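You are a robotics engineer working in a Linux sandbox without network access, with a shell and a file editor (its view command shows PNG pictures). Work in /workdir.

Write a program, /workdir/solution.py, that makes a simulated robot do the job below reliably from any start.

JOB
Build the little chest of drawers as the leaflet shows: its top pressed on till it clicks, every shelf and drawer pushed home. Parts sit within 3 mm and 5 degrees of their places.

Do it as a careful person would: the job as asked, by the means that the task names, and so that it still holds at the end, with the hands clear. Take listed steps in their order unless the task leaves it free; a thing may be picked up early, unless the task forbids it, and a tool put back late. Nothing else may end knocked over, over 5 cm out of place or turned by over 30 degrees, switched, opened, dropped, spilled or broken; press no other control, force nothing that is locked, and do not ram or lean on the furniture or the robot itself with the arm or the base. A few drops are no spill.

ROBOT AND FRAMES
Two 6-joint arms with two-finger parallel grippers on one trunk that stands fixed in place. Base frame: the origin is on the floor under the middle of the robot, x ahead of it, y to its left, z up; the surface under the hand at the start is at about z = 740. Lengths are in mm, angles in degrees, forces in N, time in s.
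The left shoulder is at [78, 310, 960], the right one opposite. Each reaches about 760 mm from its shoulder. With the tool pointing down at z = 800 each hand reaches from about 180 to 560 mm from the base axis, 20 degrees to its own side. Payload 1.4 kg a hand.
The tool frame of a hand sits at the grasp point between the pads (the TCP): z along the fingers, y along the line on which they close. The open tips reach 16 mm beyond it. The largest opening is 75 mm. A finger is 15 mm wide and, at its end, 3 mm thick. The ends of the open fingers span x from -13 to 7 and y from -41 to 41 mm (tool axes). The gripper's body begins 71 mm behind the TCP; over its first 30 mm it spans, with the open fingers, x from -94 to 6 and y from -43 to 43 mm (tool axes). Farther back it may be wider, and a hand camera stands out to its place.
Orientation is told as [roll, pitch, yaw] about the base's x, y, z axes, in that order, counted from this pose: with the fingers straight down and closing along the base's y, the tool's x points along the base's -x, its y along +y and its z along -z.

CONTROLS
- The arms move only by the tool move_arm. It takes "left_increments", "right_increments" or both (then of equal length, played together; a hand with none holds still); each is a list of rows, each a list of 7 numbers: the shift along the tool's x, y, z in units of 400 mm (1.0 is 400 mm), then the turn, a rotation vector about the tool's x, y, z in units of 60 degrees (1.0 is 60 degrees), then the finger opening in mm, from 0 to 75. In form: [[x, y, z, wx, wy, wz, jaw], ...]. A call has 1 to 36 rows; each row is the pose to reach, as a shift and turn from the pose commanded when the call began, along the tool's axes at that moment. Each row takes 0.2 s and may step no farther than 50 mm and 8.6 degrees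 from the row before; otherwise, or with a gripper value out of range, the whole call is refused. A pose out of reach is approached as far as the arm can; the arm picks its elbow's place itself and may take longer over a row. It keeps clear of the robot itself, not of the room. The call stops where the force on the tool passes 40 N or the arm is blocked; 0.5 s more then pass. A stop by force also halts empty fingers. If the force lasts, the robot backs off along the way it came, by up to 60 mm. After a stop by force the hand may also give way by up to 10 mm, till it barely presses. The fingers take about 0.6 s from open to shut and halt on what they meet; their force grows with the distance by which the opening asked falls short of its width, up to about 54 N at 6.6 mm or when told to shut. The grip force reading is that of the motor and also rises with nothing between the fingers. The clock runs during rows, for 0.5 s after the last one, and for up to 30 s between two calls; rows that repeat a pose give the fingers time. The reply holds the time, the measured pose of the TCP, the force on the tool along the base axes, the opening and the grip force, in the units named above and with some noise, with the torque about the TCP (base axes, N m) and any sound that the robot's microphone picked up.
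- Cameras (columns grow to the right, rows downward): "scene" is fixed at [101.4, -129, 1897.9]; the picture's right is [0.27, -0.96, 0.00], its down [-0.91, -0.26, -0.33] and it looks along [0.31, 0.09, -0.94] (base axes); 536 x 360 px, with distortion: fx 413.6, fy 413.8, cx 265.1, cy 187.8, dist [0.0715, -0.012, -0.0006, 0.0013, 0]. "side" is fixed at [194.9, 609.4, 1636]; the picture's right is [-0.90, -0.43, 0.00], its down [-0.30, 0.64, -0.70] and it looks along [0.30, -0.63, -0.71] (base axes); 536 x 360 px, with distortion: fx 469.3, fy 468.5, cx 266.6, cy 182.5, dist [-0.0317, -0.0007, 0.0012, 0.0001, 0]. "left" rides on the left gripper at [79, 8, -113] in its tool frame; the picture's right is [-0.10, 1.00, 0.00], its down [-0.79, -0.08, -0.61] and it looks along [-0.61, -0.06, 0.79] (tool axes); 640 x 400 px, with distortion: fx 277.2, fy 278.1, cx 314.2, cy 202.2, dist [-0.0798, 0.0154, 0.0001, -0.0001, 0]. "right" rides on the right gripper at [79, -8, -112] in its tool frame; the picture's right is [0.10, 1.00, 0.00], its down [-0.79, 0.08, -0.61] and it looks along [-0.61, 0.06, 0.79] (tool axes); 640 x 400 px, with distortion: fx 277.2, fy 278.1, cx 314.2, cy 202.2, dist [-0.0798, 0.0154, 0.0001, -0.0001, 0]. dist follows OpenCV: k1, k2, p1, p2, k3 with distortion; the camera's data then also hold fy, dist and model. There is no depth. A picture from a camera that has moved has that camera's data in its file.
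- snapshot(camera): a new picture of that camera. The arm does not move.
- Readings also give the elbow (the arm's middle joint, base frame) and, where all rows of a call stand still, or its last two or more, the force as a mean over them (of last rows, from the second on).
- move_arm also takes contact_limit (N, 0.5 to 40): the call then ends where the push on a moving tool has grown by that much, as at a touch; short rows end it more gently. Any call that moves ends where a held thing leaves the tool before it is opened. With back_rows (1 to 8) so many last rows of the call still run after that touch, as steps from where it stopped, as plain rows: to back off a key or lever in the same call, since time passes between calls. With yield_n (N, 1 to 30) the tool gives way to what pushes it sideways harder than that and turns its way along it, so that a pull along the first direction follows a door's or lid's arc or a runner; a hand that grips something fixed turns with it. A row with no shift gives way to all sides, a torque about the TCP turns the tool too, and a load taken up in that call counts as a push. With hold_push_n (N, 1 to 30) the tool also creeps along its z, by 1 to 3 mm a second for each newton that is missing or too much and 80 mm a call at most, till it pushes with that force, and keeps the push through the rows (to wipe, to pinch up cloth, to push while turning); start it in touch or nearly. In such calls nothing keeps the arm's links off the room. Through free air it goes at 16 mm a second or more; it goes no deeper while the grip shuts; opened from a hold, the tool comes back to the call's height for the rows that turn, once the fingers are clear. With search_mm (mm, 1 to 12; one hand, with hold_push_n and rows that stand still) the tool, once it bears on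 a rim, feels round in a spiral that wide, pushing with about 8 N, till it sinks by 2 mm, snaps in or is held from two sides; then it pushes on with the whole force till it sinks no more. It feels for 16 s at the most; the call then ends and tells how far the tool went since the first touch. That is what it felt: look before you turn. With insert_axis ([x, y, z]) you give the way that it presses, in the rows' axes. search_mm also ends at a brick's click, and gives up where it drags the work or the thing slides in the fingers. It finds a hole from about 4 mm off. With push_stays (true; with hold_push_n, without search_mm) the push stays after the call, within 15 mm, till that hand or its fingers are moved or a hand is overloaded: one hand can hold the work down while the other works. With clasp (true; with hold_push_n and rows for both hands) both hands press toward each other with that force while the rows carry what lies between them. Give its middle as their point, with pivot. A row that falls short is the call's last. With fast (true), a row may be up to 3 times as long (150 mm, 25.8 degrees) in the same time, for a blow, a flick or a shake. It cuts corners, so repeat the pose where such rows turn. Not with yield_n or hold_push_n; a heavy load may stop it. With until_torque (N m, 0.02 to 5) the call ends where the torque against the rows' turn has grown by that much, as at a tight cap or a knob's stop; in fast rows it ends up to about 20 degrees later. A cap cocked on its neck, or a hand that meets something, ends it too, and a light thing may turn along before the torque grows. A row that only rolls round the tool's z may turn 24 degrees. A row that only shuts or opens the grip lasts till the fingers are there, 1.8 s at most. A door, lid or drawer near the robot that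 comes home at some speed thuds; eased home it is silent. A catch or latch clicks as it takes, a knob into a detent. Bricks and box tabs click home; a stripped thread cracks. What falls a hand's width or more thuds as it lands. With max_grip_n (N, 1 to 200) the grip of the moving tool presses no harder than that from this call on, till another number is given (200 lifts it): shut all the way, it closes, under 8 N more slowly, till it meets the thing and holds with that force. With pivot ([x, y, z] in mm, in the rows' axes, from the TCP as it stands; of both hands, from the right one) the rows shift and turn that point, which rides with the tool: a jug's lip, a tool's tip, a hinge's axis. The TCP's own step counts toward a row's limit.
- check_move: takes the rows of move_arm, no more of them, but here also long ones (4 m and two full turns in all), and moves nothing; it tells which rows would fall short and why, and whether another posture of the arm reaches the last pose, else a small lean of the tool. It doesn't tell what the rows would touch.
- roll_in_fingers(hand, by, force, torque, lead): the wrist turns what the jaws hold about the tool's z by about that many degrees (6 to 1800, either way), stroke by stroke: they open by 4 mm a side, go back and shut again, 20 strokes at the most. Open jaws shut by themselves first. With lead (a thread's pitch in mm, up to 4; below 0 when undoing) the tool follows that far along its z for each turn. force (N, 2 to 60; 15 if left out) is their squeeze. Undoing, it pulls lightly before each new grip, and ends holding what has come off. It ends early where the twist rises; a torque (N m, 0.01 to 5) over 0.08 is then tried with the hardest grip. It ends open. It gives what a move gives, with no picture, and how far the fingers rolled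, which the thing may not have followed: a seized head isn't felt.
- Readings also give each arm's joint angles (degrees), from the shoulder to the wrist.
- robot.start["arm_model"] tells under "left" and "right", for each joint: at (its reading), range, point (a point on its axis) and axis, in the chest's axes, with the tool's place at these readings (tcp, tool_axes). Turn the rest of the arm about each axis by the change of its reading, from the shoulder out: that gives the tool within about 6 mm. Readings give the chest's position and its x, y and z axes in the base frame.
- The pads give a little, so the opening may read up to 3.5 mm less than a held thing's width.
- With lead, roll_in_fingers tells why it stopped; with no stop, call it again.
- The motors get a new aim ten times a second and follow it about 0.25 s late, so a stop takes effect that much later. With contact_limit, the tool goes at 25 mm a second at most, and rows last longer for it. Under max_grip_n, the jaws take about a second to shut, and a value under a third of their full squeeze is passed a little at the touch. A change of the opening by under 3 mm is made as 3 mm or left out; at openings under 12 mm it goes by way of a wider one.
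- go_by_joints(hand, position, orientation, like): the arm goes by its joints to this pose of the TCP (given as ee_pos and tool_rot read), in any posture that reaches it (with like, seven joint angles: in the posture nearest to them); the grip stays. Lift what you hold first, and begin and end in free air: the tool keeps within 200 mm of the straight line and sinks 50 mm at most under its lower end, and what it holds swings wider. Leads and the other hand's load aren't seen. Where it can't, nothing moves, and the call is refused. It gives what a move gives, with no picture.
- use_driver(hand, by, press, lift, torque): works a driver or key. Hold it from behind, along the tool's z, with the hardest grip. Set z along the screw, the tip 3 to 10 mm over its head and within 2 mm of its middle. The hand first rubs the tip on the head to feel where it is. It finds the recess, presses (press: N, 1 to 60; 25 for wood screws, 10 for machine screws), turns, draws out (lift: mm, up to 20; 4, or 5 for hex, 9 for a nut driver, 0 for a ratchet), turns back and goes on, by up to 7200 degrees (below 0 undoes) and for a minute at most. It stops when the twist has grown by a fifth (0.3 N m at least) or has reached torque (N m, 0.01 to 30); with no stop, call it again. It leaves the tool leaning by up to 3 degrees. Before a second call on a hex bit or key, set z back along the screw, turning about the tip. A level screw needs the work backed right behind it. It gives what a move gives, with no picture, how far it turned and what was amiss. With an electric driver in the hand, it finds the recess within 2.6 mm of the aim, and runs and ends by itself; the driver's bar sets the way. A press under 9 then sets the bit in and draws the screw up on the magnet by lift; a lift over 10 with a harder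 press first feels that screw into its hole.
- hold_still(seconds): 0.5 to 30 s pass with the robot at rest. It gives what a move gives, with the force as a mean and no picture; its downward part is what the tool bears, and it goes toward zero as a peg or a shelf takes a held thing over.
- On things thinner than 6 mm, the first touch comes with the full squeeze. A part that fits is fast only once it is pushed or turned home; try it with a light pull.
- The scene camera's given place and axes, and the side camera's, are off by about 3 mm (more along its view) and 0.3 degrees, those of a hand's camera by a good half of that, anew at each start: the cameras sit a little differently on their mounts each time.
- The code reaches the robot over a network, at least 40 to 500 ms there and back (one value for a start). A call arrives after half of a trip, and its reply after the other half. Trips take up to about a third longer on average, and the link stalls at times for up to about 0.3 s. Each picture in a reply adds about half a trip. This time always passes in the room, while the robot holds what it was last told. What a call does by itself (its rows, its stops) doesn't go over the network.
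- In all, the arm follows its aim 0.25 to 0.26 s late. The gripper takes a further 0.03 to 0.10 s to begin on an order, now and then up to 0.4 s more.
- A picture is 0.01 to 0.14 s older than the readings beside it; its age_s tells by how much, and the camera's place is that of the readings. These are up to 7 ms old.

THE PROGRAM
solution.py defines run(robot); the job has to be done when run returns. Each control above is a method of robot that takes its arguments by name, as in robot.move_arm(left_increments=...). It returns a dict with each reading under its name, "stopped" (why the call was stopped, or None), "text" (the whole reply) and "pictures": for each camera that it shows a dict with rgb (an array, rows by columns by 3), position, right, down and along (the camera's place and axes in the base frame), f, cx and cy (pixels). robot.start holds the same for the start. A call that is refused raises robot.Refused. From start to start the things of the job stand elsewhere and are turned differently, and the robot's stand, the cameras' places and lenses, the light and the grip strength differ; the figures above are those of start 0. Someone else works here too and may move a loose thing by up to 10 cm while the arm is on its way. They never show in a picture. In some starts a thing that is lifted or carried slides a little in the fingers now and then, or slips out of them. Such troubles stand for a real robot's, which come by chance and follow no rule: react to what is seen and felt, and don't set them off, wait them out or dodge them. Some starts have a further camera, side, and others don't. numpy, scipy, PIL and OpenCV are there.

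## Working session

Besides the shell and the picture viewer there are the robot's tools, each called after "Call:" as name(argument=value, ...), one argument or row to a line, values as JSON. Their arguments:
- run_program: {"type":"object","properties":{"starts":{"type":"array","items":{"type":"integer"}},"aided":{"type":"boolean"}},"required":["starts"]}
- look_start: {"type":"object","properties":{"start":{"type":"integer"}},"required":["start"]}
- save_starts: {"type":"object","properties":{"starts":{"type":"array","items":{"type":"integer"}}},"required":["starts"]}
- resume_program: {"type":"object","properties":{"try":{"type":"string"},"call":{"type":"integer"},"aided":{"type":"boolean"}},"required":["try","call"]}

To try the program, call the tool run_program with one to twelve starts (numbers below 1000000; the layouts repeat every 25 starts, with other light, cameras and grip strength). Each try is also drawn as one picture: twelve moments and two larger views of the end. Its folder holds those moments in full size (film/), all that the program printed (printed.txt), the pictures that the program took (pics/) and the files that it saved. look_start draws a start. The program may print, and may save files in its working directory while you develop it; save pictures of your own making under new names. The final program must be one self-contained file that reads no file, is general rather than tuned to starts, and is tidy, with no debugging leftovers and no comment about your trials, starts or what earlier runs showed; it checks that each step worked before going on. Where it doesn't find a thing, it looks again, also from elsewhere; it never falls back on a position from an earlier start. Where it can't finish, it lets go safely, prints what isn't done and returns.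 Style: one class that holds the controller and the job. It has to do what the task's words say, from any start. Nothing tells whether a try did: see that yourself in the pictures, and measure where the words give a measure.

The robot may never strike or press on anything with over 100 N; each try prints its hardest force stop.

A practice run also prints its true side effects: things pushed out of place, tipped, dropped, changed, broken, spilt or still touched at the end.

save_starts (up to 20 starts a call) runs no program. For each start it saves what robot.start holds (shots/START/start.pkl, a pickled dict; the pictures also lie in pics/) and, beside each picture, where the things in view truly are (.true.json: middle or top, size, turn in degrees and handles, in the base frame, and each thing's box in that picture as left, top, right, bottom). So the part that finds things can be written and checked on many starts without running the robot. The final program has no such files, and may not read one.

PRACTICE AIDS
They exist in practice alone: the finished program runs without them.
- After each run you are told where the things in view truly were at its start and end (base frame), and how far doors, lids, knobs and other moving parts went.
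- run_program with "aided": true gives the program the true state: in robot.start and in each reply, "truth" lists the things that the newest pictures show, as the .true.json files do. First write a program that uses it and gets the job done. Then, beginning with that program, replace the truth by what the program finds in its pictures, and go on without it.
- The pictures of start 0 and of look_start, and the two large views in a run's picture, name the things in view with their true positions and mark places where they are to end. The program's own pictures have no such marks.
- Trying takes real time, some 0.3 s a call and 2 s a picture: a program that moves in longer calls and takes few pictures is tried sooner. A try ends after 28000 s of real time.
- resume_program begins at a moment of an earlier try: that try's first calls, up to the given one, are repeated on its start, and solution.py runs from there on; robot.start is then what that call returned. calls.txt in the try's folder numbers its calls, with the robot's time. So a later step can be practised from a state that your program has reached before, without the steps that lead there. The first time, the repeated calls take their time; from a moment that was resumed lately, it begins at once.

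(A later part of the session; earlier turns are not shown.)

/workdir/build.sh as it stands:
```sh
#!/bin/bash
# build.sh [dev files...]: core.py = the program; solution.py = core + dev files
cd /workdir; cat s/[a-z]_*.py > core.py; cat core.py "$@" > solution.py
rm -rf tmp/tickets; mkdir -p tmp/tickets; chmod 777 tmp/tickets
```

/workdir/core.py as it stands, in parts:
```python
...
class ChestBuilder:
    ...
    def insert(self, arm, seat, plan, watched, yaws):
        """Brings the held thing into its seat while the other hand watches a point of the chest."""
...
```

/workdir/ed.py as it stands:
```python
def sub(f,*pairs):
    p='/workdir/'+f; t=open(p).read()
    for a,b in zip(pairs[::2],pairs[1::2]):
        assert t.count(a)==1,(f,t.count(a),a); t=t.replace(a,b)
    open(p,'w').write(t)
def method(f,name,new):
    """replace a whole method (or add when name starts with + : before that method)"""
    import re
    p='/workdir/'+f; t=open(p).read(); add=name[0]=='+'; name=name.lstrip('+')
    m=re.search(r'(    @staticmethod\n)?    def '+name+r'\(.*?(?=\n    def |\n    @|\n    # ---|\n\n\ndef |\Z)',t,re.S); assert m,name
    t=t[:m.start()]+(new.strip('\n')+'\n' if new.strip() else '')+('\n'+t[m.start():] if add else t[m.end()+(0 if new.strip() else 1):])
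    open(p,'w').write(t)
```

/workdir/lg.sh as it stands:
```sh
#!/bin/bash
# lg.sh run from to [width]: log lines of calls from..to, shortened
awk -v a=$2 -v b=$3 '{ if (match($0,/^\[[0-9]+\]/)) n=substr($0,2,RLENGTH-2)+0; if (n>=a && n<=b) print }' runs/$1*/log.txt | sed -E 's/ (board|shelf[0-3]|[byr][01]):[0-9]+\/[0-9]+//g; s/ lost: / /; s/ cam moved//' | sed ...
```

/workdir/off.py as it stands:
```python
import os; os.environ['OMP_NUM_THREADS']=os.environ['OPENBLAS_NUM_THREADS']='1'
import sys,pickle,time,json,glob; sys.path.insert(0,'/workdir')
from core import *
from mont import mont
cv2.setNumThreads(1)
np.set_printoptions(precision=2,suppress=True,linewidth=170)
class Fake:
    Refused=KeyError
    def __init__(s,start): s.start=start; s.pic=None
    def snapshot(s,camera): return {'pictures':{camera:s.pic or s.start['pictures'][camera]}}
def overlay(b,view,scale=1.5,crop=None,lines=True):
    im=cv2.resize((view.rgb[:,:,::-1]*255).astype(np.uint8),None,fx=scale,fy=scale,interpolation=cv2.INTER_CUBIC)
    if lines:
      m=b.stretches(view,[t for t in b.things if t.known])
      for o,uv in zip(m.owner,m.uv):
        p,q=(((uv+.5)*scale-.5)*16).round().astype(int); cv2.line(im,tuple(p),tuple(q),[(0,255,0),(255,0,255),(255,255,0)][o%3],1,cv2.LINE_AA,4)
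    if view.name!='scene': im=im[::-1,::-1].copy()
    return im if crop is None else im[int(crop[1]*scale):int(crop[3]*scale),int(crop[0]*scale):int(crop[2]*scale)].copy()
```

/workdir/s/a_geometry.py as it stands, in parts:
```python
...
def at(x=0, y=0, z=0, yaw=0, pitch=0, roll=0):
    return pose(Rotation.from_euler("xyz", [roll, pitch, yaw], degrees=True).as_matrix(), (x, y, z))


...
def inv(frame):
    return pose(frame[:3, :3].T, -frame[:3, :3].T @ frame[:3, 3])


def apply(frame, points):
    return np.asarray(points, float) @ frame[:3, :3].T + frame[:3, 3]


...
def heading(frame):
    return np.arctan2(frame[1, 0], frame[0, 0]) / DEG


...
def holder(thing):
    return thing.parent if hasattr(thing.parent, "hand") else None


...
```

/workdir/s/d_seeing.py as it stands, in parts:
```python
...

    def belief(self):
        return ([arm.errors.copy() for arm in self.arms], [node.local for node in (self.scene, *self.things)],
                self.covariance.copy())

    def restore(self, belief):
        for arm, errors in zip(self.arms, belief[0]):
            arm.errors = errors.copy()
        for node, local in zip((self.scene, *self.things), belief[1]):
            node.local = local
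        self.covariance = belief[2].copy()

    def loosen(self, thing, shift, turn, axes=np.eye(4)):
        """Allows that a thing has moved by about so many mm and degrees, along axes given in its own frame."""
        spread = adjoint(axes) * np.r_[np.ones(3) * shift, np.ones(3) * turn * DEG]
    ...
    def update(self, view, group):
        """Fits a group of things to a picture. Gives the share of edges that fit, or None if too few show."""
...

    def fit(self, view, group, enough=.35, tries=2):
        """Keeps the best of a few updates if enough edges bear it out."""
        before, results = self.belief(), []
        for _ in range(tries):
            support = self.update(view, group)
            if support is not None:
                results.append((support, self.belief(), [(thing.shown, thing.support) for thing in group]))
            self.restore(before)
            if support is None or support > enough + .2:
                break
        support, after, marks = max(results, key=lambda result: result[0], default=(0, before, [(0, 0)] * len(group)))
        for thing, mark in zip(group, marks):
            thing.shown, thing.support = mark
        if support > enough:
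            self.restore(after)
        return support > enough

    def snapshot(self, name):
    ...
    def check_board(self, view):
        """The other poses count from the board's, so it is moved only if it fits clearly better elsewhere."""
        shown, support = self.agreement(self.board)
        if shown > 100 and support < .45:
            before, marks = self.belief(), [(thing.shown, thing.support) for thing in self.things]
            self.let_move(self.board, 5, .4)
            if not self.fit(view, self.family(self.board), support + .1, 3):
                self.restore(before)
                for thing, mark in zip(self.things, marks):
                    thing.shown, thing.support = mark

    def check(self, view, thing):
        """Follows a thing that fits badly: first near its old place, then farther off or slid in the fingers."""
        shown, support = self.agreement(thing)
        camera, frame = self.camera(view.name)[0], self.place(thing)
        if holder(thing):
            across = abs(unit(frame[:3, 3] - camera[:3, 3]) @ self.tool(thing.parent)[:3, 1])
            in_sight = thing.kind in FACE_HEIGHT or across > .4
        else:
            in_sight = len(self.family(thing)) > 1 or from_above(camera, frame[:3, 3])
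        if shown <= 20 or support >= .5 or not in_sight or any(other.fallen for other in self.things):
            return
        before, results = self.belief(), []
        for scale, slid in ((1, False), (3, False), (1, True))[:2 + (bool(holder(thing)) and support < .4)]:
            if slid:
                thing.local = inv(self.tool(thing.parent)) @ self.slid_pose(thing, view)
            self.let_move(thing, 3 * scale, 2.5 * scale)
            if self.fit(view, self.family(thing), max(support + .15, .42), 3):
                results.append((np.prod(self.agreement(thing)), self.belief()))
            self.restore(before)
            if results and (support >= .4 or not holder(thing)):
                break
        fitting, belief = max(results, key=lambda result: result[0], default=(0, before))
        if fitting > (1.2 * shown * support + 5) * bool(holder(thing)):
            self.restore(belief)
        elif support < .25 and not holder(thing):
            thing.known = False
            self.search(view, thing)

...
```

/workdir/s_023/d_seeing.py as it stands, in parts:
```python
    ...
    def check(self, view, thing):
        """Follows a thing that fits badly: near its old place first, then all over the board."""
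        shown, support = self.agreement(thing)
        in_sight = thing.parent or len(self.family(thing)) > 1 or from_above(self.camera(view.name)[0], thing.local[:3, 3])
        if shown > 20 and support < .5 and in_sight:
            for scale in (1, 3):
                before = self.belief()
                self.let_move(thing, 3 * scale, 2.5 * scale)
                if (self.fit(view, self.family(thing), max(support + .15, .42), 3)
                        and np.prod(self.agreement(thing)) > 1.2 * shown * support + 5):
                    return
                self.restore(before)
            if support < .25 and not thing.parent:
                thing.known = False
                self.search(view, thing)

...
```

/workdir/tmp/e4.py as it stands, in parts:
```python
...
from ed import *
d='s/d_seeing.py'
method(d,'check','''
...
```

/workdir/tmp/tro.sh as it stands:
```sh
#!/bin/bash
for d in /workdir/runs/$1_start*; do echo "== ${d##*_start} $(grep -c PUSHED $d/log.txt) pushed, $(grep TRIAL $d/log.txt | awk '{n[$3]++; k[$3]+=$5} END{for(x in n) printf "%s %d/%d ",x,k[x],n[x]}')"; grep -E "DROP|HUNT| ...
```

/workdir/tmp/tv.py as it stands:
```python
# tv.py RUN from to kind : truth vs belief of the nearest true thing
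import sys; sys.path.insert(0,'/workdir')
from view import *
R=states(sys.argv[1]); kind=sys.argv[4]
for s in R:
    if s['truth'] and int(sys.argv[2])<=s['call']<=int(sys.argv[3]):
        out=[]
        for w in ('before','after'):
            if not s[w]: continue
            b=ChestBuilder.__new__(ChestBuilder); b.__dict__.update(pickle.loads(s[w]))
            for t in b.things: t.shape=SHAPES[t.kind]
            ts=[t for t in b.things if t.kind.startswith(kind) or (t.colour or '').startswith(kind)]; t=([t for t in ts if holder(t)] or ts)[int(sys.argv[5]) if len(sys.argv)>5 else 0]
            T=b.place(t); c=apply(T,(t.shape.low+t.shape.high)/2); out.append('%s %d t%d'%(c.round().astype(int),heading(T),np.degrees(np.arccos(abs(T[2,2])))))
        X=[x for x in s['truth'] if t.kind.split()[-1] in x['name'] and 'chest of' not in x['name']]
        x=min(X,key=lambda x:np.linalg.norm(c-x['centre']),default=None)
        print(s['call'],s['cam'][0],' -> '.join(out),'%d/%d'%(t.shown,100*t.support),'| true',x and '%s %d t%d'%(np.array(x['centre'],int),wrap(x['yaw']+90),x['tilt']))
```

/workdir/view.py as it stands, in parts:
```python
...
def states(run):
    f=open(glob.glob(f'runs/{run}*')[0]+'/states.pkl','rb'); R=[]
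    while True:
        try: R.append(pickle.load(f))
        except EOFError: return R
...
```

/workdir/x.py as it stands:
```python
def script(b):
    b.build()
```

View /workdir/tmp/a.png

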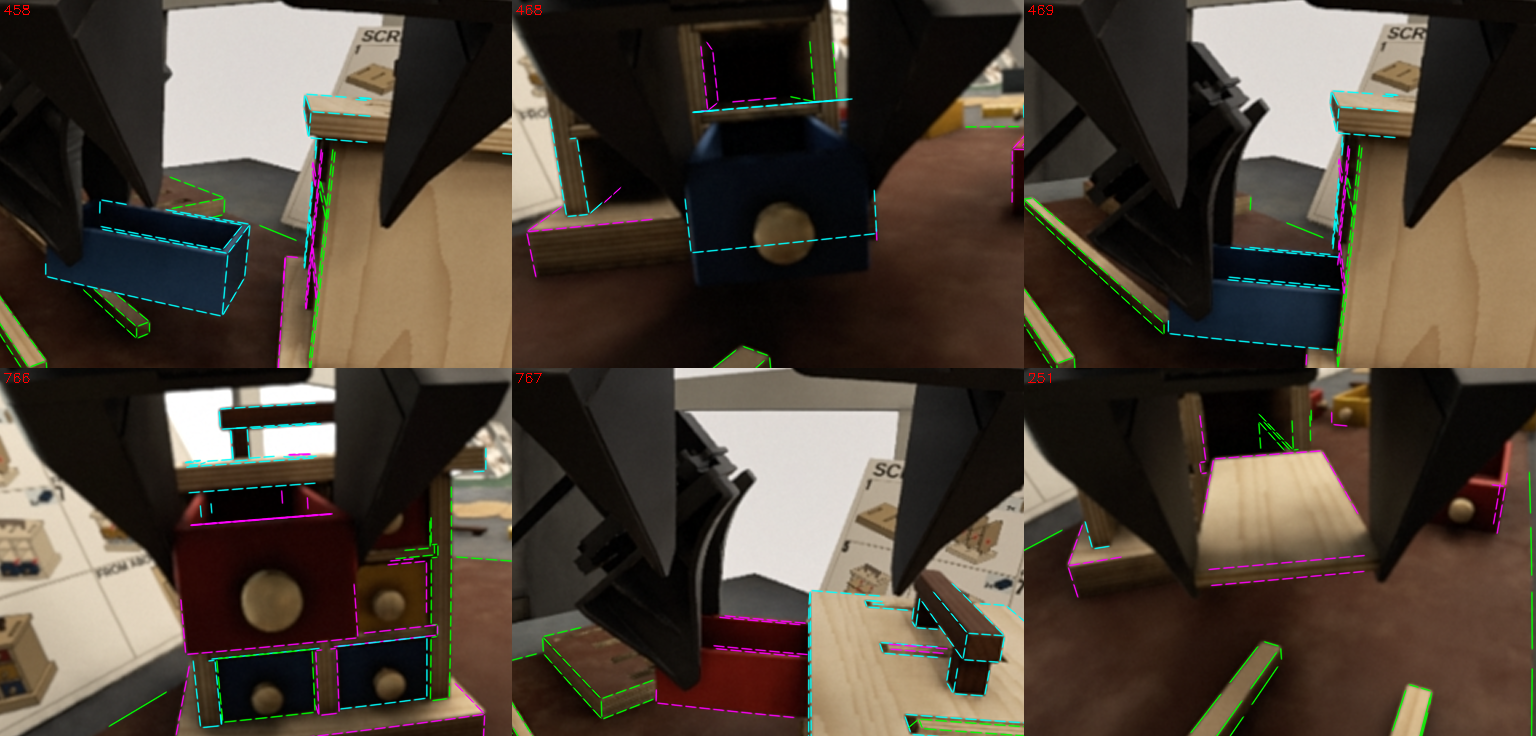

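```bash
cd /workdir && python - <<'E'
from ed import *
method('s/d_seeing.py','belief','''
    def belief(self):
        return ([arm.errors.copy() for arm in self.arms], [node.local for node in (self.scene, *self.things)],
                self.covariance.copy(), [(thing.shown, thing.support) for thing in self.things])
''')
sub('s/d_seeing.py',"        self.covariance = belief[2].copy()\n","""        self.covariance = belief[2].copy()
        for thing, marks in zip(self.things, belief[3]):
            thing.shown, thing.support = marks
""")
method('s/d_seeing.py','fit','''
    def fit(self, view, group, enough=.35, tries=2):
        """Keeps the best of a few updates if enough edges bear it out. Either way each thing is marked with its support."""
        for thing in group:
            thing.shown = thing.support = 0
        before, results = self.belief(), []
        for _ in range(tries):
            self.restore(before)
            support = self.update(view, group)
            if support is not None:
                results.append((support, self.belief()))
            if support is None or support > enough + .2:
                break
        support, after = max(results, key=lambda result: result[0], default=(0, before))
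        self.restore(after if support > enough else (*before[:3], after[3]))
        return support > enough
''')
sub('s/d_seeing.py',"""            before, marks = self.belief(), [(thing.shown, thing.support) for thing in self.things]
""","""            before = self.belief()
""","""                self.restore(before)
                for thing, mark in zip(self.things, marks):
                    thing.shown, thing.support = mark
""","""                self.restore(before)
""","max(support + .15, .42), 3):","max(support + .15, .5 if holder(thing) else .42), 3):")
E
./lg.sh 026_start2010 655 668 150; ./lg.sh 026_start2007 700 745 150 | grep -v "look\|route"; python tmp/tv.py 026_start2010 660 666 yellow 1
```

```text
[655]   touch -8.2 [-8.1, 0.5, 4.7] seen -26.0
[656] look r  0.1 0.03 plint:38/72 top:75/55 right:55/56 divid:3/32 left:4/66 0.1s
[656]   touch -8.3 [-8.2, 0.5, 4.7] seen -8.0
[657]   touch 3.8 [3.6, 0.9, -0.3] seen -8.0
[658] look r  0.5 0.03 plint:38/75 top:73/54 right:56/54 divid:5/51 left:2/49 0.1s
[658]   touch 3.6 [3.4, 1.1, -0.3] seen 3.8
[660] look l  1.3 0.22 plint:43/83 top:33/34 right:22/75 divid:26/74 left:66/67 back:3/1 0.1s
[661] look r  0.1 0.01 plint:42/75 top:74/53 right:56/51 divid:13/54 left:9/66 0.1s
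[661]   support y0 0.62
[661] PUSHED y0 12 [1.7, -0.1, -0.1] chest moved 0.5 0.2
[661] CHECKPOINT s15 real 1040 wait 927 cpu 98
[661] STEP slide a yellow drawer in
[661] grip l y1 w 4 1 [55.2, 0.0, 36.0] [0.0, -0.2, -1.0] at [313.4, -154.4, 748.5] 107.19 up [-0.0, 0.0, 1.0]
[661] route r 2 [170.0, -460.0, 1010.0] 0.2s
[662] route l 4 [297.2, -101.5, 844.2] 1.3s
[664] search y1 True [338.2, -67.3, 748.2] 107.14
[664] look l  2.5 0.27 plint:8/71 right:16/77 1.2s
[664] TROUBLE slide a yellow drawer in the drawer is not where it was
[664] grip l y1 w 4 1 [55.2, 0.0, 36.0] [0.0, -0.2, -1.0] at [338.2, -67.3, 748.2] 107.14 up [-0.0, -0.0, 1.0]
[664] route l 3 [321.9, -14.5, 844.2] 0.2s
[666] look l  1.0 0.12 plint:39/81 top:17/57 right:20/85 left:3/90 0.2s
[667] settle l 1 err [0.7, 0.8, 0.4] [-0.1, 0.1, -0.1]
[668] look l  0.9 0.09 plint:35/81 right:19/85 0.1s
[702] settle l 1 err [0.6, 1.2, -0.2] [0.1, -0.0, 0.2]
[705] settle l 2 err [0.5, -0.5, 1.1] [-0.1, -0.2, -0.1]
[706] jaw l 0 51.60 53.00
[707] STOPPED left stopped in row 3 (left hand): the held thing left the tool; the commanded pose is now the measured one
[707] TEXT ['stopped in row 3 (left hand): the held thing left the tool; the commanded pose is now the measured one']
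[707] TROUBLE slide a yellow drawer in the drawer slipped
[718] HUNT y1 4 [320.7, 126.2, 776.8] -42.59 up [-0.5, 0.1, 10.0] 5s
[720] grip l y1 w 52 1 [-47.0, 0.0, 28.0] [0.5, 0.0, -0.9] at [321.1, 125.4, 757.8] -42.68 up [-0.0, -0.0, 1.0]
[723] settle l 1 err [-0.8, 0.5, -0.7] [-0.1, 0.1, 0.0]
[725] settle l 1 err [-0.1, -0.3, -0.6] [0.1, 0.1, -0.1]
[726] jaw l 0 51.70 52.80
[728] STOPPED left stopped in row 7 (left hand): the held thing left the tool; the commanded pose is now the measured one
[728] TEXT ['stopped in row 7 (left hand): the held thing left the tool; the commanded pose is now the measured one']
[728] TROUBLE slide a yellow drawer in the drawer slipped
[739] HUNT y1 4 [407.1, 112.3, 771.9] -61.53 up [0.1, -2.1, 9.8] 6s
[741] grip l y1 w 52 1 [-47.0, 0.0, 28.0] [0.6, 0.0, -0.8] at [404.4, 110.2, 752.9] -61.35 up [0.0, -0.2, 1.0]
[744] settle l 1 err [-1.2, 1.8, -1.0] [0.0, 0.3, 0.1]
660 l [ 316 -162  768] 107 t0 -> [ 316 -162  768] 107 t0 75/72 | true [ 319 -163  768] 107 t0
661 r [ 316 -162  768] 107 t0 -> [ 316 -162  768] 107 t0 0/0 | true [ 319 -163  768] 107 t0
664 l [ 316 -162  768] 107 t0 -> [341 -75 767] 107 t0 120/16 | true [344 -76 768] 107 t0
666 l [341 -75 767] 107 t0 -> [341 -75 767] 107 t0 129/88 | true [344 -76 768] 107 t0
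```

```bash
cd /workdir && cat > tmp/end.py <<'E'
# end.py RUN : end state from the last truths (aided runs): worst deviations per kind in the chest's frame
import sys; sys.path.insert(0,'/workdir')
from view import *
for d in sorted(glob.glob(f'runs/{sys.argv[1]}_start*')):
    R=[s for s in states(os.path.basename(d)) if s['truth']][-2:]
    T={(t['name'],tuple(t['centre'])):t for s in R for t in s['truth']}.values()
    top=[t for t in T if t['name']=='chest top']
    if not top: print(d[-4:],'no top'); continue
    h=heading(pickle.loads(R[-1]['after'])['plinth'].local); F=at(*top[0]['centre'][:2],749,h); out={}
    for t in T:
        k=t['name'].split()[-1]; p=apply(inv(F),t['centre'])
        goals={'drawer':[(-7,y,z) for y in(-33,33) for z in(43,88,134)],'shelf':[(0,y,z) for y in(-33,33) for z in(66,112)],'side':[(6,y,86) for y in(-66,66)],'divider':[(0,0,86)],'panel':[(61.6,0,89)],'top':[(0,0,177)]}.get(k)
        if goals: e=min((p-g for g in goals),key=np.linalg.norm); out.setdefault(k,[]).append(e)
    print(d[-4:],' '.join('%s %d %s'%(k[:3],len(v),max(v,key=np.linalg.norm).round().astype(int)) for k,v in sorted(out.items())))
E
python tmp/end.py 026; ./build.sh; python tmp/t_plan3.py 7 2>&1 | tail -1 | cut -c1-200; ./build.sh dev.py x.py
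```

```text
2003 div 1 [0 0 0] dra 6 [1 0 0] pan 1 [1 1 0] she 4 [1 0 0] sid 2 [-1  0  0] top 1 [0 0 0]
2004 div 1 [0 0 0] dra 6 [2 1 0] pan 1 [2 1 0] she 4 [2 0 0] sid 2 [1 0 0] top 1 [0 0 0]
2005 div 1 [0 0 0] dra 6 [2 1 0] pan 1 [2 1 0] she 4 [2 0 0] sid 2 [1 1 0] top 1 [0 0 0]
2006 div 1 [0 0 0] dra 6 [2 1 0] pan 1 [2 0 0] she 4 [2 0 0] sid 2 [1 0 0] top 1 [0 0 0]
2007 div 1 [0 0 0] dra 6 [1 1 0] pan 1 [0 0 0] she 4 [ 1 -1  0] sid 2 [-1  0  0] top 1 [0 0 0]
2010 div 1 [0 0 0] dra 6 [1 1 0] pan 1 [0 0 0] she 4 [1 0 0] sid 2 [0 0 0] top 1 [0 0 0]
7 b [415 -50] site [ 85 -10] -50 ltF0|rpF0|lrF0|ldF0|llF0|lb0rbF0H|rtF2|ls0lsF0|ls0lsF0|ls0lsF0|ls0lsF0|rd48ldF0|rd16ldF0|ld50ldF0|rd0ldF0|rd0ldF0|rd0ldF0|| routes 109 max 3.8s 54s
```

Call:
run_program(
  starts=[2008,2009,2011,2012,2013,2014,2018,2019],
  aided=true,
)

```text
start 2008: the program ran to its end; ended at 2156 s after 866 calls; force stops 0; side effects: none; picture: runs/027_start2008/film.png
truly, at the start (base frame, mm): chest side middle [556.0, 178.0, 833.0], turned -90.0 degrees; chest divider middle [550.0, 134.0, 833.0], turned -90.0 degrees; chest side middle [556.0, 90.0, 833.0], turned -90.0 degrees; chest back panel middle [550.0, 217.0, 820.0], turned 0.0 degrees; chest shelf middle [375.0, 200.0, 761.0], turned -90.0 degrees; chest shelf middle [375.0, 114.0, 761.0], turned -90.0 degrees; chest shelf middle [375.0, 28.0, 761.0], turned -90.0 degrees; chest shelf middle [375.0, -58.0, 761.0], turned -90.0 degrees; blue screw drawer middle [339.0, -333.0, 768.0], turned -72.0 degrees; blue screw drawer middle [542.0, -360.0, 768.0], turned -90.0 degrees; yellow screw drawer middle [336.0, -178.0, 768.0], turned -94.0 degrees; yellow screw drawer middle [520.0, -602.0, 768.0], turned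 -147.0 degrees; red screw drawer middle [378.0, -615.0, 768.0], turned -73.0 degrees; red screw drawer middle [383.0, -445.0, 768.0], turned -90.0 degrees; chest top middle [545.0, -23.0, 771.0], turned 0.0 degrees; hinge box middle [360.0, -835.0, 748.0], turned -6.0 degrees
truly, at the end (base frame, mm): chest side middle [576.0, -103.0, 835.0], turned -127.0 degrees; chest divider middle [532.0, -151.0, 835.0], turned -127.0 degrees; chest side middle [496.0, -207.0, 835.0], turned -128.0 degrees; chest back panel middle [581.0, -189.0, 838.0], turned -127.0 degrees; chest shelf middle [552.0, -126.0, 861.0], turned -127.0 degrees; chest shelf middle [513.0, -178.0, 861.0], turned -127.0 degrees; chest shelf middle [553.0, -126.0, 815.0], turned -127.0 degrees; chest shelf middle [513.0, -178.0, 815.0], turned -128.0 degrees; blue screw drawer middle [547.0, -122.0, 792.0], turned -127.0 degrees; blue screw drawer middle [507.0, -174.0, 792.0], turned -127.0 degrees; yellow screw drawer middle [547.0, -122.0, 837.0], turned -127.0 degrees; yellow screw drawer middle [507.0, -174.0, 837.0], turned -128.0 degrees; red screw drawer middle [507.0, -174.0, 883.0], turned -127.0 degrees; red screw drawer middle [547.0, -122.0, 883.0], turned -127.0 degrees; chest top middle [531.0, -151.0, 926.0], turned 52.0 degrees

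start 2009: the program ran to its end; ended at 1954 s after 866 calls; force stops 0; side effects: none; picture: runs/027_start2009/film.png
truly, at the start (base frame, mm): chest side middle [506.0, 278.0, 833.0], turned -90.0 degrees; chest divider middle [500.0, 234.0, 833.0], turned -90.0 degrees; chest side middle [506.0, 190.0, 833.0], turned -90.0 degrees; chest back panel middle [500.0, 317.0, 820.0], turned 0.0 degrees; chest shelf middle [325.0, 300.0, 761.0], turned -90.0 degrees; chest shelf middle [325.0, 214.0, 761.0], turned -90.0 degrees; chest shelf middle [325.0, 128.0, 761.0], turned -90.0 degrees; chest shelf middle [325.0, 42.0, 761.0], turned -90.0 degrees; blue screw drawer middle [299.0, -419.0, 768.0], turned 93.0 degrees; blue screw drawer middle [492.0, -260.0, 768.0], turned -90.0 degrees; yellow screw drawer middle [324.0, -179.0, 768.0], turned 42.0 degrees; yellow screw drawer middle [384.0, -530.0, 768.0], turned -47.0 degrees; red screw drawer middle [493.0, -345.0, 768.0], turned -90.0 degrees; red screw drawer middle [322.0, -336.0, 768.0], turned 93.0 degrees; chest top middle [495.0, 77.0, 771.0], turned 0.0 degrees; chest parts board middle [415.0, -100.0, 755.0], turned -90.0 degrees
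truly, at the end (base frame, mm): chest side middle [540.0, -53.0, 835.0], turned -136.0 degrees; chest divider middle [489.0, -94.0, 835.0], turned -136.0 degrees; chest side middle [445.0, -144.0, 835.0], turned -136.0 degrees; chest back panel middle [532.0, -139.0, 838.0], turned -136.0 degrees; chest shelf middle [513.0, -72.0, 861.0], turned -136.0 degrees; chest shelf middle [465.0, -117.0, 861.0], turned -136.0 degrees; chest shelf middle [513.0, -72.0, 815.0], turned -136.0 degrees; chest shelf middle [465.0, -118.0, 815.0], turned -136.0 degrees; blue screw drawer middle [509.0, -67.0, 792.0], turned -136.0 degrees; blue screw drawer middle [461.0, -112.0, 792.0], turned -136.0 degrees; yellow screw drawer middle [461.0, -112.0, 837.0], turned -136.0 degrees; yellow screw drawer middle [508.0, -67.0, 837.0], turned -136.0 degrees; red screw drawer middle [461.0, -113.0, 883.0], turned -136.0 degrees; red screw drawer middle [509.0, -67.0, 883.0], turned -136.0 degrees; chest top middle [488.0, -94.0, 926.0], turned 44.0 degrees; hinge box middle [310.0, -735.0, 748.0], turned -6.0 degrees

start 2011: the program ran to its end; ended at 167 s after 69 calls; force stops 0; side effects: none; picture: runs/027_start2011/film.png
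truly, at the start (base frame, mm): chest side middle [556.0, 278.0, 833.0], turned -90.0 degrees; chest divider middle [550.0, 234.0, 833.0], turned -90.0 degrees; chest side middle [556.0, 190.0, 833.0], turned -90.0 degrees; chest back panel middle [550.0, 317.0, 820.0], turned 0.0 degrees; chest shelf middle [375.0, 300.0, 761.0], turned -90.0 degrees; chest shelf middle [375.0, 214.0, 761.0], turned -90.0 degrees; chest shelf middle [375.0, 128.0, 761.0], turned -90.0 degrees; chest shelf middle [375.0, 42.0, 761.0], turned -90.0 degrees; blue screw drawer middle [364.0, -351.0, 768.0], turned 71.0 degrees; blue screw drawer middle [542.0, -260.0, 768.0], turned -90.0 degrees; yellow screw drawer middle [371.0, -157.0, 768.0], turned 37.0 degrees; yellow screw drawer middle [515.0, -454.0, 768.0], turned -153.0 degrees; red screw drawer middle [543.0, -345.0, 768.0], turned -90.0 degrees; red screw drawer middle [352.0, -512.0, 768.0], turned 93.0 degrees; chest top middle [545.0, 77.0, 771.0], turned 0.0 degrees; chest parts board middle [465.0, -100.0, 755.0], turned -90.0 degrees
truly, at the end (base frame, mm): chest side middle [556.0, 278.0, 833.0], turned -90.0 degrees; chest divider middle [550.0, 234.0, 833.0], turned -90.0 degrees; chest side middle [556.0, 190.0, 833.0], turned -90.0 degrees; chest back panel middle [550.0, 317.0, 820.0], turned 0.0 degrees; chest shelf middle [375.0, 300.0, 761.0], turned -90.0 degrees; chest shelf middle [375.0, 214.0, 761.0], turned -90.0 degrees; chest shelf middle [375.0, 128.0, 761.0], turned -90.0 degrees; chest shelf middle [375.0, 42.0, 761.0], turned -90.0 degrees; blue screw drawer middle [364.0, -351.0, 768.0], turned 71.0 degrees; blue screw drawer middle [543.0, -260.0, 768.0], turned -90.0 degrees; yellow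 screw drawer middle [371.0, -157.0, 768.0], turned 37.0 degrees; yellow screw drawer middle [515.0, -454.0, 768.0], turned -153.0 degrees; red screw drawer middle [543.0, -345.0, 768.0], turned -90.0 degrees; red screw drawer middle [352.0, -512.0, 768.0], turned 93.0 degrees; chest top middle [374.0, 171.0, 786.0], turned 0.0 degrees; chest parts board middle [465.0, -100.0, 755.0], turned -90.0 degrees
numpy.linalg.LinAlgError: SVD did not converge

start 2012: the program ran to its end; ended at 1711 s after 833 calls; force stops 0; side effects: none; picture: runs/027_start2012/film.png
truly, at the start (base frame, mm): chest side middle [556.0, 178.0, 833.0], turned -90.0 degrees; chest divider middle [550.0, 134.0, 833.0], turned -90.0 degrees; chest side middle [556.0, 90.0, 833.0], turned -90.0 degrees; chest back panel middle [550.0, 217.0, 820.0], turned 0.0 degrees; chest shelf middle [375.0, 200.0, 761.0], turned -90.0 degrees; chest shelf middle [375.0, 114.0, 761.0], turned -90.0 degrees; chest shelf middle [375.0, 28.0, 761.0], turned -90.0 degrees; chest shelf middle [375.0, -58.0, 761.0], turned -90.0 degrees; blue screw drawer middle [344.0, -581.0, 768.0], turned 76.0 degrees; blue screw drawer middle [542.0, -360.0, 768.0], turned -90.0 degrees; yellow screw drawer middle [339.0, -188.0, 768.0], turned 42.0 degrees; yellow screw drawer middle [551.0, -605.0, 768.0], turned -106.0 degrees; red screw drawer middle [543.0, -445.0, 768.0], turned -90.0 degrees; red screw drawer middle [320.0, -386.0, 768.0], turned 31.0 degrees; chest top middle [556.0, -30.0, 771.0], turned -170.0 degrees; chest parts board middle [465.0, -200.0, 755.0], turned -90.0 degrees
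truly, at the end (base frame, mm): chest side middle [582.0, -106.0, 835.0], turned -133.0 degrees; chest divider middle [533.0, -151.0, 835.0], turned -133.0 degrees; chest side middle [493.0, -203.0, 835.0], turned -133.0 degrees; chest back panel middle [579.0, -193.0, 838.0], turned -133.0 degrees; chest shelf middle [556.0, -127.0, 861.0], turned -132.0 degrees; chest shelf middle [512.0, -175.0, 861.0], turned -133.0 degrees; chest shelf middle [556.0, -127.0, 815.0], turned -133.0 degrees; chest shelf middle [512.0, -175.0, 815.0], turned -133.0 degrees; blue screw drawer middle [506.0, -171.0, 792.0], turned -133.0 degrees; blue screw drawer middle [551.0, -122.0, 792.0], turned -133.0 degrees; yellow screw drawer middle [506.0, -171.0, 837.0], turned -133.0 degrees; yellow screw drawer middle [551.0, -122.0, 837.0], turned -133.0 degrees; red screw drawer middle [551.0, -122.0, 883.0], turned -133.0 degrees; red screw drawer middle [506.0, -171.0, 883.0], turned -133.0 degrees; chest top middle [532.0, -150.0, 926.0], turned -133.0 degrees

start 2013: the program ran to its end; ended at 1762 s after 784 calls; force stops 0; side effects: none; picture: runs/027_start2013/film.png
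truly, at the start (base frame, mm): chest side middle [556.0, 178.0, 833.0], turned -90.0 degrees; chest divider middle [550.0, 134.0, 833.0], turned -90.0 degrees; chest side middle [556.0, 90.0, 833.0], turned -90.0 degrees; chest back panel middle [550.0, 217.0, 820.0], turned 0.0 degrees; chest shelf middle [375.0, 200.0, 761.0], turned -90.0 degrees; chest shelf middle [375.0, 114.0, 761.0], turned -90.0 degrees; chest shelf middle [375.0, 28.0, 761.0], turned -90.0 degrees; chest shelf middle [375.0, -58.0, 761.0], turned -90.0 degrees; blue screw drawer middle [323.0, -558.0, 768.0], turned -141.0 degrees; blue screw drawer middle [542.0, -360.0, 768.0], turned -90.0 degrees; yellow screw drawer middle [353.0, -193.0, 768.0], turned 49.0 degrees; yellow screw drawer middle [554.0, -606.0, 768.0], turned -21.0 degrees; red screw drawer middle [543.0, -445.0, 768.0], turned -90.0 degrees; red screw drawer middle [383.0, -445.0, 768.0], turned -90.0 degrees; chest top middle [545.0, -23.0, 771.0], turned 0.0 degrees; chest plinth middle [530.0, -210.0, 761.0], turned -90.0 degrees
truly, at the end (base frame, mm): chest side middle [588.0, -114.0, 835.0], turned -136.0 degrees; chest divider middle [536.0, -155.0, 835.0], turned -136.0 degrees; chest side middle [493.0, -205.0, 835.0], turned -136.0 degrees; chest back panel middle [579.0, -200.0, 838.0], turned -136.0 degrees; chest shelf middle [560.0, -133.0, 861.0], turned -136.0 degrees; chest shelf middle [513.0, -178.0, 861.0], turned -136.0 degrees; chest shelf middle [560.0, -132.0, 815.0], turned -136.0 degrees; chest shelf middle [513.0, -179.0, 815.0], turned -136.0 degrees; blue screw drawer middle [556.0, -127.0, 792.0], turned -136.0 degrees; blue screw drawer middle [508.0, -174.0, 792.0], turned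 -136.0 degrees; yellow screw drawer middle [555.0, -128.0, 837.0], turned -136.0 degrees; yellow screw drawer middle [508.0, -174.0, 837.0], turned -136.0 degrees; red screw drawer middle [556.0, -128.0, 883.0], turned -136.0 degrees; red screw drawer middle [508.0, -174.0, 883.0], turned -136.0 degrees; chest top middle [536.0, -155.0, 926.0], turned 44.0 degrees

start 2014: the program ran to its end; ended at 1799 s after 842 calls; force stops 0; side effects: none; picture: runs/027_start2014/film.png
truly, at the start (base frame, mm): chest side middle [556.0, 178.0, 833.0], turned -90.0 degrees; chest divider middle [550.0, 134.0, 833.0], turned -90.0 degrees; chest side middle [556.0, 90.0, 833.0], turned -90.0 degrees; chest back panel middle [550.0, 217.0, 820.0], turned 0.0 degrees; chest shelf middle [375.0, 200.0, 761.0], turned -90.0 degrees; chest shelf middle [375.0, 114.0, 761.0], turned -90.0 degrees; chest shelf middle [375.0, 28.0, 761.0], turned -90.0 degrees; chest shelf middle [375.0, -58.0, 761.0], turned -90.0 degrees; blue screw drawer middle [389.0, -576.0, 768.0], turned -69.0 degrees; blue screw drawer middle [355.0, -179.0, 768.0], turned -6.0 degrees; yellow screw drawer middle [364.0, -337.0, 768.0], turned 170.0 degrees; yellow screw drawer middle [542.0, -560.0, 768.0], turned -36.0 degrees; red screw drawer middle [556.0, -363.0, 768.0], turned 61.0 degrees; red screw drawer middle [383.0, -445.0, 768.0], turned -90.0 degrees; chest top middle [545.0, -23.0, 771.0], turned 0.0 degrees; chest parts board middle [465.0, -200.0, 755.0], turned -90.0 degrees
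truly, at the end (base frame, mm): chest side middle [579.0, -94.0, 835.0], turned -129.0 degrees; chest divider middle [532.0, -142.0, 835.0], turned -129.0 degrees; chest side middle [495.0, -196.0, 835.0], turned -129.0 degrees; chest back panel middle [580.0, -181.0, 838.0], turned -129.0 degrees; chest shelf middle [553.0, -116.0, 861.0], turned -129.0 degrees; chest shelf middle [512.0, -168.0, 861.0], turned -129.0 degrees; chest shelf middle [553.0, -116.0, 815.0], turned -129.0 degrees; chest shelf middle [512.0, -168.0, 815.0], turned -129.0 degrees; blue screw drawer middle [506.0, -164.0, 792.0], turned -129.0 degrees; blue screw drawer middle [548.0, -113.0, 792.0], turned -129.0 degrees; yellow screw drawer middle [548.0, -113.0, 837.0], turned -129.0 degrees; yellow screw drawer middle [506.0, -164.0, 837.0], turned -129.0 degrees; red screw drawer middle [506.0, -164.0, 883.0], turned -129.0 degrees; red screw drawer middle [548.0, -113.0, 883.0], turned -129.0 degrees; chest top middle [532.0, -141.0, 926.0], turned 51.0 degrees

start 2018: the program ran to its end; ended at 2015 s after 844 calls; force stops 0; side effects: none; picture: runs/027_start2018/film.png
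truly, at the start (base frame, mm): chest side middle [506.0, 328.0, 833.0], turned -90.0 degrees; chest divider middle [500.0, 284.0, 833.0], turned -90.0 degrees; chest side middle [506.0, 240.0, 833.0], turned -90.0 degrees; chest back panel middle [500.0, 367.0, 820.0], turned 0.0 degrees; chest shelf middle [325.0, 350.0, 761.0], turned -90.0 degrees; chest shelf middle [325.0, 264.0, 761.0], turned -90.0 degrees; chest shelf middle [325.0, 178.0, 761.0], turned -90.0 degrees; chest shelf middle [325.0, 92.0, 761.0], turned -90.0 degrees; blue screw drawer middle [341.0, -430.0, 768.0], turned 9.0 degrees; blue screw drawer middle [493.0, -210.0, 768.0], turned -90.0 degrees; yellow screw drawer middle [278.0, -188.0, 768.0], turned 146.0 degrees; yellow screw drawer middle [538.0, -417.0, 768.0], turned 17.0 degrees; red screw drawer middle [493.0, -295.0, 768.0], turned -90.0 degrees; red screw drawer middle [238.0, -366.0, 766.0], turned -4.0 degrees; chest top middle [495.0, 127.0, 771.0], turned 0.0 degrees; hinge box middle [310.0, -685.0, 748.0], turned -6.0 degrees
truly, at the end (base frame, mm): chest side middle [557.0, -24.0, 835.0], turned -139.0 degrees; chest divider middle [504.0, -63.0, 835.0], turned -139.0 degrees; chest side middle [458.0, -111.0, 835.0], turned -139.0 degrees; chest back panel middle [545.0, -110.0, 838.0], turned -139.0 degrees; chest shelf middle [529.0, -42.0, 861.0], turned -139.0 degrees; chest shelf middle [479.0, -85.0, 861.0], turned -139.0 degrees; chest shelf middle [529.0, -42.0, 815.0], turned -139.0 degrees; chest shelf middle [479.0, -85.0, 815.0], turned -139.0 degrees; blue screw drawer middle [525.0, -37.0, 792.0], turned -139.0 degrees; blue screw drawer middle [475.0, -80.0, 792.0], turned -139.0 degrees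; yellow screw drawer middle [475.0, -80.0, 837.0], turned -139.0 degrees; yellow screw drawer middle [525.0, -37.0, 837.0], turned -139.0 degrees; red screw drawer middle [475.0, -80.0, 883.0], turned -139.0 degrees; red screw drawer middle [235.0, -366.0, 765.0], turned -2.0 degrees; chest top middle [503.0, -63.0, 926.0], turned 41.0 degrees; hinge box middle [310.0, -685.0, 748.0], turned -6.0 degrees
Not done: slide a red drawer in, and all that follows.

start 2019: the program ran to its end; ended at 1887 s after 779 calls; force stops 0; side effects: none; picture: runs/027_start2019/film.png
truly, at the start (base frame, mm): chest side middle [506.0, 278.0, 833.0], turned -90.0 degrees; chest divider middle [500.0, 234.0, 833.0], turned -90.0 degrees; chest side middle [506.0, 190.0, 833.0], turned -90.0 degrees; chest back panel middle [500.0, 317.0, 820.0], turned 0.0 degrees; chest shelf middle [325.0, 300.0, 761.0], turned -90.0 degrees; chest shelf middle [325.0, 214.0, 761.0], turned -90.0 degrees; chest shelf middle [325.0, 128.0, 761.0], turned -90.0 degrees; chest shelf middle [325.0, 42.0, 761.0], turned -90.0 degrees; blue screw drawer middle [288.0, -147.0, 768.0], turned -172.0 degrees; blue screw drawer middle [480.0, -249.0, 768.0], turned -78.0 degrees; yellow screw drawer middle [332.0, -260.0, 768.0], turned -90.0 degrees; yellow screw drawer middle [496.0, -455.0, 768.0], turned -157.0 degrees; red screw drawer middle [349.0, -506.0, 768.0], turned -9.0 degrees; red screw drawer middle [354.0, -363.0, 768.0], turned -68.0 degrees; chest top middle [495.0, 77.0, 771.0], turned 0.0 degrees; hinge box middle [310.0, -735.0, 748.0], turned -6.0 degrees
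truly, at the end (base frame, mm): chest side middle [546.0, -54.0, 835.0], turned -135.0 degrees; chest divider middle [495.0, -97.0, 835.0], turned -135.0 degrees; chest side middle [453.0, -147.0, 835.0], turned -135.0 degrees; chest back panel middle [539.0, -141.0, 838.0], turned -135.0 degrees; chest shelf middle [519.0, -75.0, 861.0], turned -135.0 degrees; chest shelf middle [473.0, -121.0, 861.0], turned -135.0 degrees; chest shelf middle [519.0, -75.0, 815.0], turned -135.0 degrees; chest shelf middle [473.0, -121.0, 815.0], turned -135.0 degrees; blue screw drawer middle [467.0, -116.0, 792.0], turned -135.0 degrees; blue screw drawer middle [515.0, -69.0, 792.0], turned -135.0 degrees; yellow screw drawer middle [515.0, -69.0, 837.0], turned -135.0 degrees; yellow screw drawer middle [467.0, -116.0, 837.0], turned -135.0 degrees; red screw drawer middle [515.0, -69.0, 883.0], turned -135.0 degrees; red screw drawer middle [467.0, -116.0, 883.0], turned -135.0 degrees; chest top middle [495.0, -96.0, 926.0], turned 45.0 degrees; hinge box middle [310.0, -735.0, 748.0], turned -6.0 degrees
```

```bash
cd /workdir; tmp/tro.sh 027 14 120 | grep -v SLID; python tmp/end.py 027; grep -B3 -A30 Traceback runs/027_start2011/log.txt | cut -c1-140 | grep -v "\^\|~" | head -40
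```

```text
== 2008 11 pushed, Dr 2/2 B 1/1 S 4/4 T 1/1 Dy 2/2 U 3/3 Db 2/2 
[766] red drawer in the drawer has slid in the fingers
[771] TEXT ['the left wrist leant on something, up to 6 N']
[772] TEXT ['the left wrist leant on something, up to 7 N']
[775] TEXT ['the left wrist leant on something, up to 11 N']
[779] red drawer in the drawer is not where it was
[787] HUNT r1 4 [382.0, -29.2, 775.8] -145.45 up [-0.0, -0.2, -10.0] 6s
== 2009 10 pushed, Dr 2/2 B 1/1 S 4/4 T 1/1 Dy 2/2 U 3/3 Db 2/2 
[298] HUNT shelf1 4 [326.8, 139.2, 760.5] 179.65 up [0.0, -0.0, 10.0] 6s
== 2011 0 pushed, 
[69] Traceback (most recent call last):
    raise LinAlgError("SVD did not converge")
numpy.linalg.LinAlgError: SVD did not converge
== 2012 10 pushed, Dr 2/2 B 1/1 S 4/4 T 1/1 Dy 2/2 U 3/4 Db 2/2 
[605] yellow drawer in the drawer has slid in the fingers
[711] red drawer in something holds the right arm up
[712] red drawer in the right arm was stopped
== 2013 10 pushed, Dr 2/2 B 1/1 S 4/4 T 1/1 Dy 2/2 U 3/3 Db 2/2 
[219] FORCE [-3.2, 0.6, 20.4]
== 2014 10 pushed, Dr 2/2 B 1/1 S 4/5 T 1/1 Dy 2/2 U 3/4 Db 2/2 
[246] top on the chest is not where it was
== 2018 9 pushed, Dr 1/1 B 1/1 S 4/4 T 1/1 Dy 2/2 U 3/3 Db 2/2 
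[140] left side the left side has slid in the fingers
[569] blue drawer in the drawer has slid in the fingers
[779] red drawer in the drawer is not where it was
[787] red drawer in the right arm was stopped +
[798] red drawer in the drawer is not where it was
[806] HUNT r1 4 [235.1, -355.9, 765.2] 86.67 up [0.3, -2.6, 9.7] 5s
[816] HUNT r1 4 [236.2, -355.6, 765.2] 87.68 up [0.3, -2.5, 9.7] 6s
[826] HUNT r1 4 [235.6, -356.2, 767.3] -92.89 up [0.2, 3.0, 9.5] 5s
[841] HUNT r1 6 [236.2, -356.0, 766.1] 87.63 up [0.2, -2.6, 9.7] 8s
== 2019 10 pushed, Dr 2/2 B 1/1 S 4/4 T 1/1 Dy 2/2 U 3/3 Db 2/2 
[215] FORCE [-4.8, -1.4, 19.5]
2008 div 1 [1 1 0] dra 6 [2 0 0] pan 1 [1 1 0] she 4 [2 1 0] sid 2 [1 0 0] top 1 [0 0 0]
2009 div 1 [1 1 0] dra 6 [2 0 0] pan 1 [1 1 0] she 4 [2 0 0] sid 2 [1 0 0] top 1 [0 0 0]
2011 div 1 [ 80 169  -2] dra 6 [ 474 -466  -24] pan 1 [-40 228 -18] she 4 [ 92 -58 -54] sid 2 [ 47 138  -2] top 1 [   0    0 -140]
2012 div 1 [1 0 0] dra 6 [2 0 0] pan 1 [2 1 0] she 4 [3 1 0] sid 2 [2 1 0] top 1 [0 0 0]
2013 div 1 [0 0 0] dra 6 [2 0 0] pan 1 [1 0 0] she 4 [2 0 0] sid 2 [1 0 0] top 1 [0 0 0]
2014 div 1 [ 1 -1  0] dra 6 [ 2 -1  0] pan 1 [1 0 0] she 4 [ 2 -1  0] sid 2 [1 0 0] top 1 [0 0 0]
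2018 div 1 [1 1 0] dra 6 [  65 -367  -27] pan 1 [1 2 0] she 4 [1 0 0] sid 2 [2 1 0] top 1 [0 0 0]
2019 div 1 [ 1 -1  0] dra 6 [ 2 -1  0] pan 1 [1 0 0] she 4 [3 0 0] sid 2 [2 0 0] top 1 [0 0 0]
[65] route l 2 [459.6, 195.5, 879.4] 0.2s
[67] look l  cam moved 1.3 0.14 board:62/62 plint:77/81 top:31/90 right:117/67 divid:67/63 left:138/62 back:50/64 lost: 0.1s
[68] settle l 1 err [-0.3, -1.0, -0.2] [-0.0, -0.0, -0.3]
[69] Traceback (most recent call last):
  File "solution.py", line 2285, in run
    try: script(b)
  File "solution.py", line 2298, in script
    b.build()
  File "solution.py", line 2123, in build
    if not self.attempt(name, *step):
  File "solution.py", line 2248, in attempt
    with contextlib.redirect_stdout(io.StringIO()): r = super().attempt(name, logged, *a)
  File "solution.py", line 2108, in attempt
    step(*arguments)
  File "solution.py", line 2244, in logged
    try: step(*a)
  File "solution.py", line 1987, in stand_upright
    arm = self.obtain(upright, [self.chest() @ seat @ at(z=z) for z in (0, 60)])
  File "solution.py", line 1790, in obtain
    self.lift(arm, thing, choices[self.choose(merits)])
  File "solution.py", line 2218, in lift
    super().lift(arm, thing, grip)
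  File "solution.py", line 1643, in lift
    self.grasp(arm, thing, grip)
  File "solution.py", line 2214, in grasp
```

```bash
cd /workdir && grep -A60 Traceback runs/027_start2011/log.txt | grep -A1 "File" | grep -v "\^\|~\|^--" | tail -12 | cut -c1-140; ./lg.sh 027_start2018 770 850 150 | grep -v "route\|support\|CHECK" | cut -c1-140 | head -50; python view.py 027_start2018 3 .8 779 $(grep "look r" runs/027_start2018/log.txt | sed -E 's/^\[([0-9]+)\].*/\1/' | awk '$1>780' | head -8) >/dev/null
```

```text
  File "solution.py", line 2188, in look
    view = super().look(arm, *a, **k); s.dump(view)
  File "solution.py", line 1109, in look
    view.trusted = self.fit(view, firm, tries=2 + 2 * (limit > 8)) or limit < 4
  File "solution.py", line 1077, in fit
    support = self.update(view, group)
  File "solution.py", line 1043, in update
    _, sizes, ways = np.linalg.svd(effect, full_matrices=False)
    u, s, vh = gufunc(a, signature=signature)
    raise LinAlgError("SVD did not converge")
[770]   touch -7.9 [-7.9, 0.8, 4.4] seen -26.5
[771] look r  0.1 0.01 plint:8/87 top:122/61 right:45/52 divid:11/56 left:3/61 0.1s
[771]   touch -8.0 [-8.0, 0.7, 4.5] seen -7.9
[772]   touch 4.1 [4.1, 0.9, 1.8] seen -7.9
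[773] look r  0.0 0.02 plint:8/83 top:119/63 right:44/50 divid:11/49 left:2/50 0.1s
[773]   touch 3.4 [3.4, 0.8, 1.8] seen 4.1
[775] look l  1.2 0.15 plint:8/43 top:39/37 right:40/63 divid:42/65 left:54/78 back:2/4 0.2s
[776] look r  0.0 0.01 plint:11/87 top:122/60 right:43/49 divid:13/55 left:6/71 0.1s
[776] PUSHED r0 13 [0.3, -0.0, 0.2] chest moved 0.7 0.3
[776] STEP slide a red drawer in
[776] grip r r1 w 52 1 [0.0, 0.0, 31.0] [0.2, 0.0, -1.0] at [234.2, -357.1, 747.2] 85.01 up [0.0, -0.0, 1.0]
[779] search r1 False [234.2, -357.1, 747.2] 85.01
[779] look r  1.3 0.17 plint:20/53 top:13/69 right:33/51 left:30/66 lost:r1 1.2s
[779] TROUBLE slide a red drawer in the drawer is not where it was
[781] search r1 True [237.2, -356.3, 747.2] 85.48
[781] grip r r1 w 52 1 [0.0, 0.0, 31.0] [0.2, 0.0, -1.0] at [237.2, -356.3, 747.2] 85.48 up [0.0, -0.0, 1.0]
[783] look r  1.0 0.07 plint:19/59 top:31/51 right:35/52 divid:4/9 left:36/61 0.4s
[784] settle r 1 err [-0.2, 0.7, 0.7] [0.1, 0.1, 0.3]
[785] look r  1.2 0.28 plint:21/57 right:31/56 left:25/70 0.5s
[786] TEXT ["right hand out of reach, approached as far as the arm can: row 4 (row 4: the arm would meet the robot's body; short by 3.0 mm a
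[787] TEXT ["right hand out of reach, approached as far as the arm can: row 1 (row 1: the arm would meet the robot's body; short by 14.0 mm 
[787] TROUBLE slide a red drawer in the right arm was stopped
[789] grip r r1 w 52 1 [30.0, 0.0, 31.0] [0.2, 0.0, -1.0] at [233.8, -356.0, 745.6] 87.58 up [0.0, -0.0, 1.0]
[791] look r  1.0 0.18 plint:27/55 top:37/48 right:42/42 divid:9/37 left:28/60 0.7s
[792] settle r 1 err [-1.0, -0.1, -0.5] [0.2, 0.3, -0.1]
[793] look r  1.1 0.20 plint:28/50 right:22/44 left:15/78 0.5s
[794] TEXT ["right hand out of reach, approached as far as the arm can: row 1 (row 1: the arm would meet the robot's body; short by 4.0 mm a
[794] TROUBLE slide a red drawer in the right arm was stopped
[796] grip r r1 w 3.50 1 [25.0, -24.2, 35.0] [0.2, 0.0, -1.0] at [234.0, -355.9, 745.3] 87.53 up [0.0, -0.0, 1.0]
[798] search r1 False [234.0, -355.9, 745.4] 87.52
[798] look r  0.9 0.18 plint:38/63 top:35/52 right:37/56 divid:6/20 left:39/58 lost:r1 1.1s
[798] TROUBLE slide a red drawer in the drawer is not where it was
[802] look r  0.5 0.13 plint:45/70 top:36/46 right:25/57 lost:r1 0.1s
[804] look r  1.6 0.31 plint:14/76 right:4/62 lost:r1 0.1s
[806] look r  0.2 0.11 plint:9/65 right:4/64 lost:r1 0.1s
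[806] HUNT r1 4 [235.1, -355.9, 765.2] 86.67 up [0.3, -2.6, 9.7] 5s
[808] look r  0.6 0.29 plint:8/69 right:5/78 0.5s
[812] look r  0.5 0.11 plint:41/69 top:7/34 right:19/67 lost:r1 0.1s
[814] look r  1.4 0.37 plint:4/69 right:2/73 lost:r1 0.1s
[816] look r  0.3 0.18 lost:r1 0.1s
[816] HUNT r1 4 [236.2, -355.6, 765.2] 87.68 up [0.3, -2.5, 9.7] 6s
[818] look r  0.1 0.19 plint:8/73 right:5/68 0.5s
[822] look r  0.8 0.04 plint:10/77 right:1/0 lost:r1 0.0s
[824] look r  1.5 0.31 plint:18/67 right:2/69 lost:r1 0.1s
[826] look r  0.5 0.07 plint:14/64 top:29/61 right:18/45 divid:1/55 lost:r1 0.1s
[826] HUNT r1 4 [235.6, -356.2, 767.3] -92.89 up [0.2, 3.0, 9.5] 5s
[828] search r1 False [241.2, -356.7, 749.1] -92.89
[828] look r  0.3 0.13 plint:8/64 right:5/66 lost:r1 0.9s
[832] look l  1.2 0.27 plint:9/76 top:3/89 right:18/85 lost:r1 0.1s
[834] look l  1.2 0.18 plint:52/74 top:104/61 right:66/58 divid:12/69 left:1/50 lost:r1 0.1s
```

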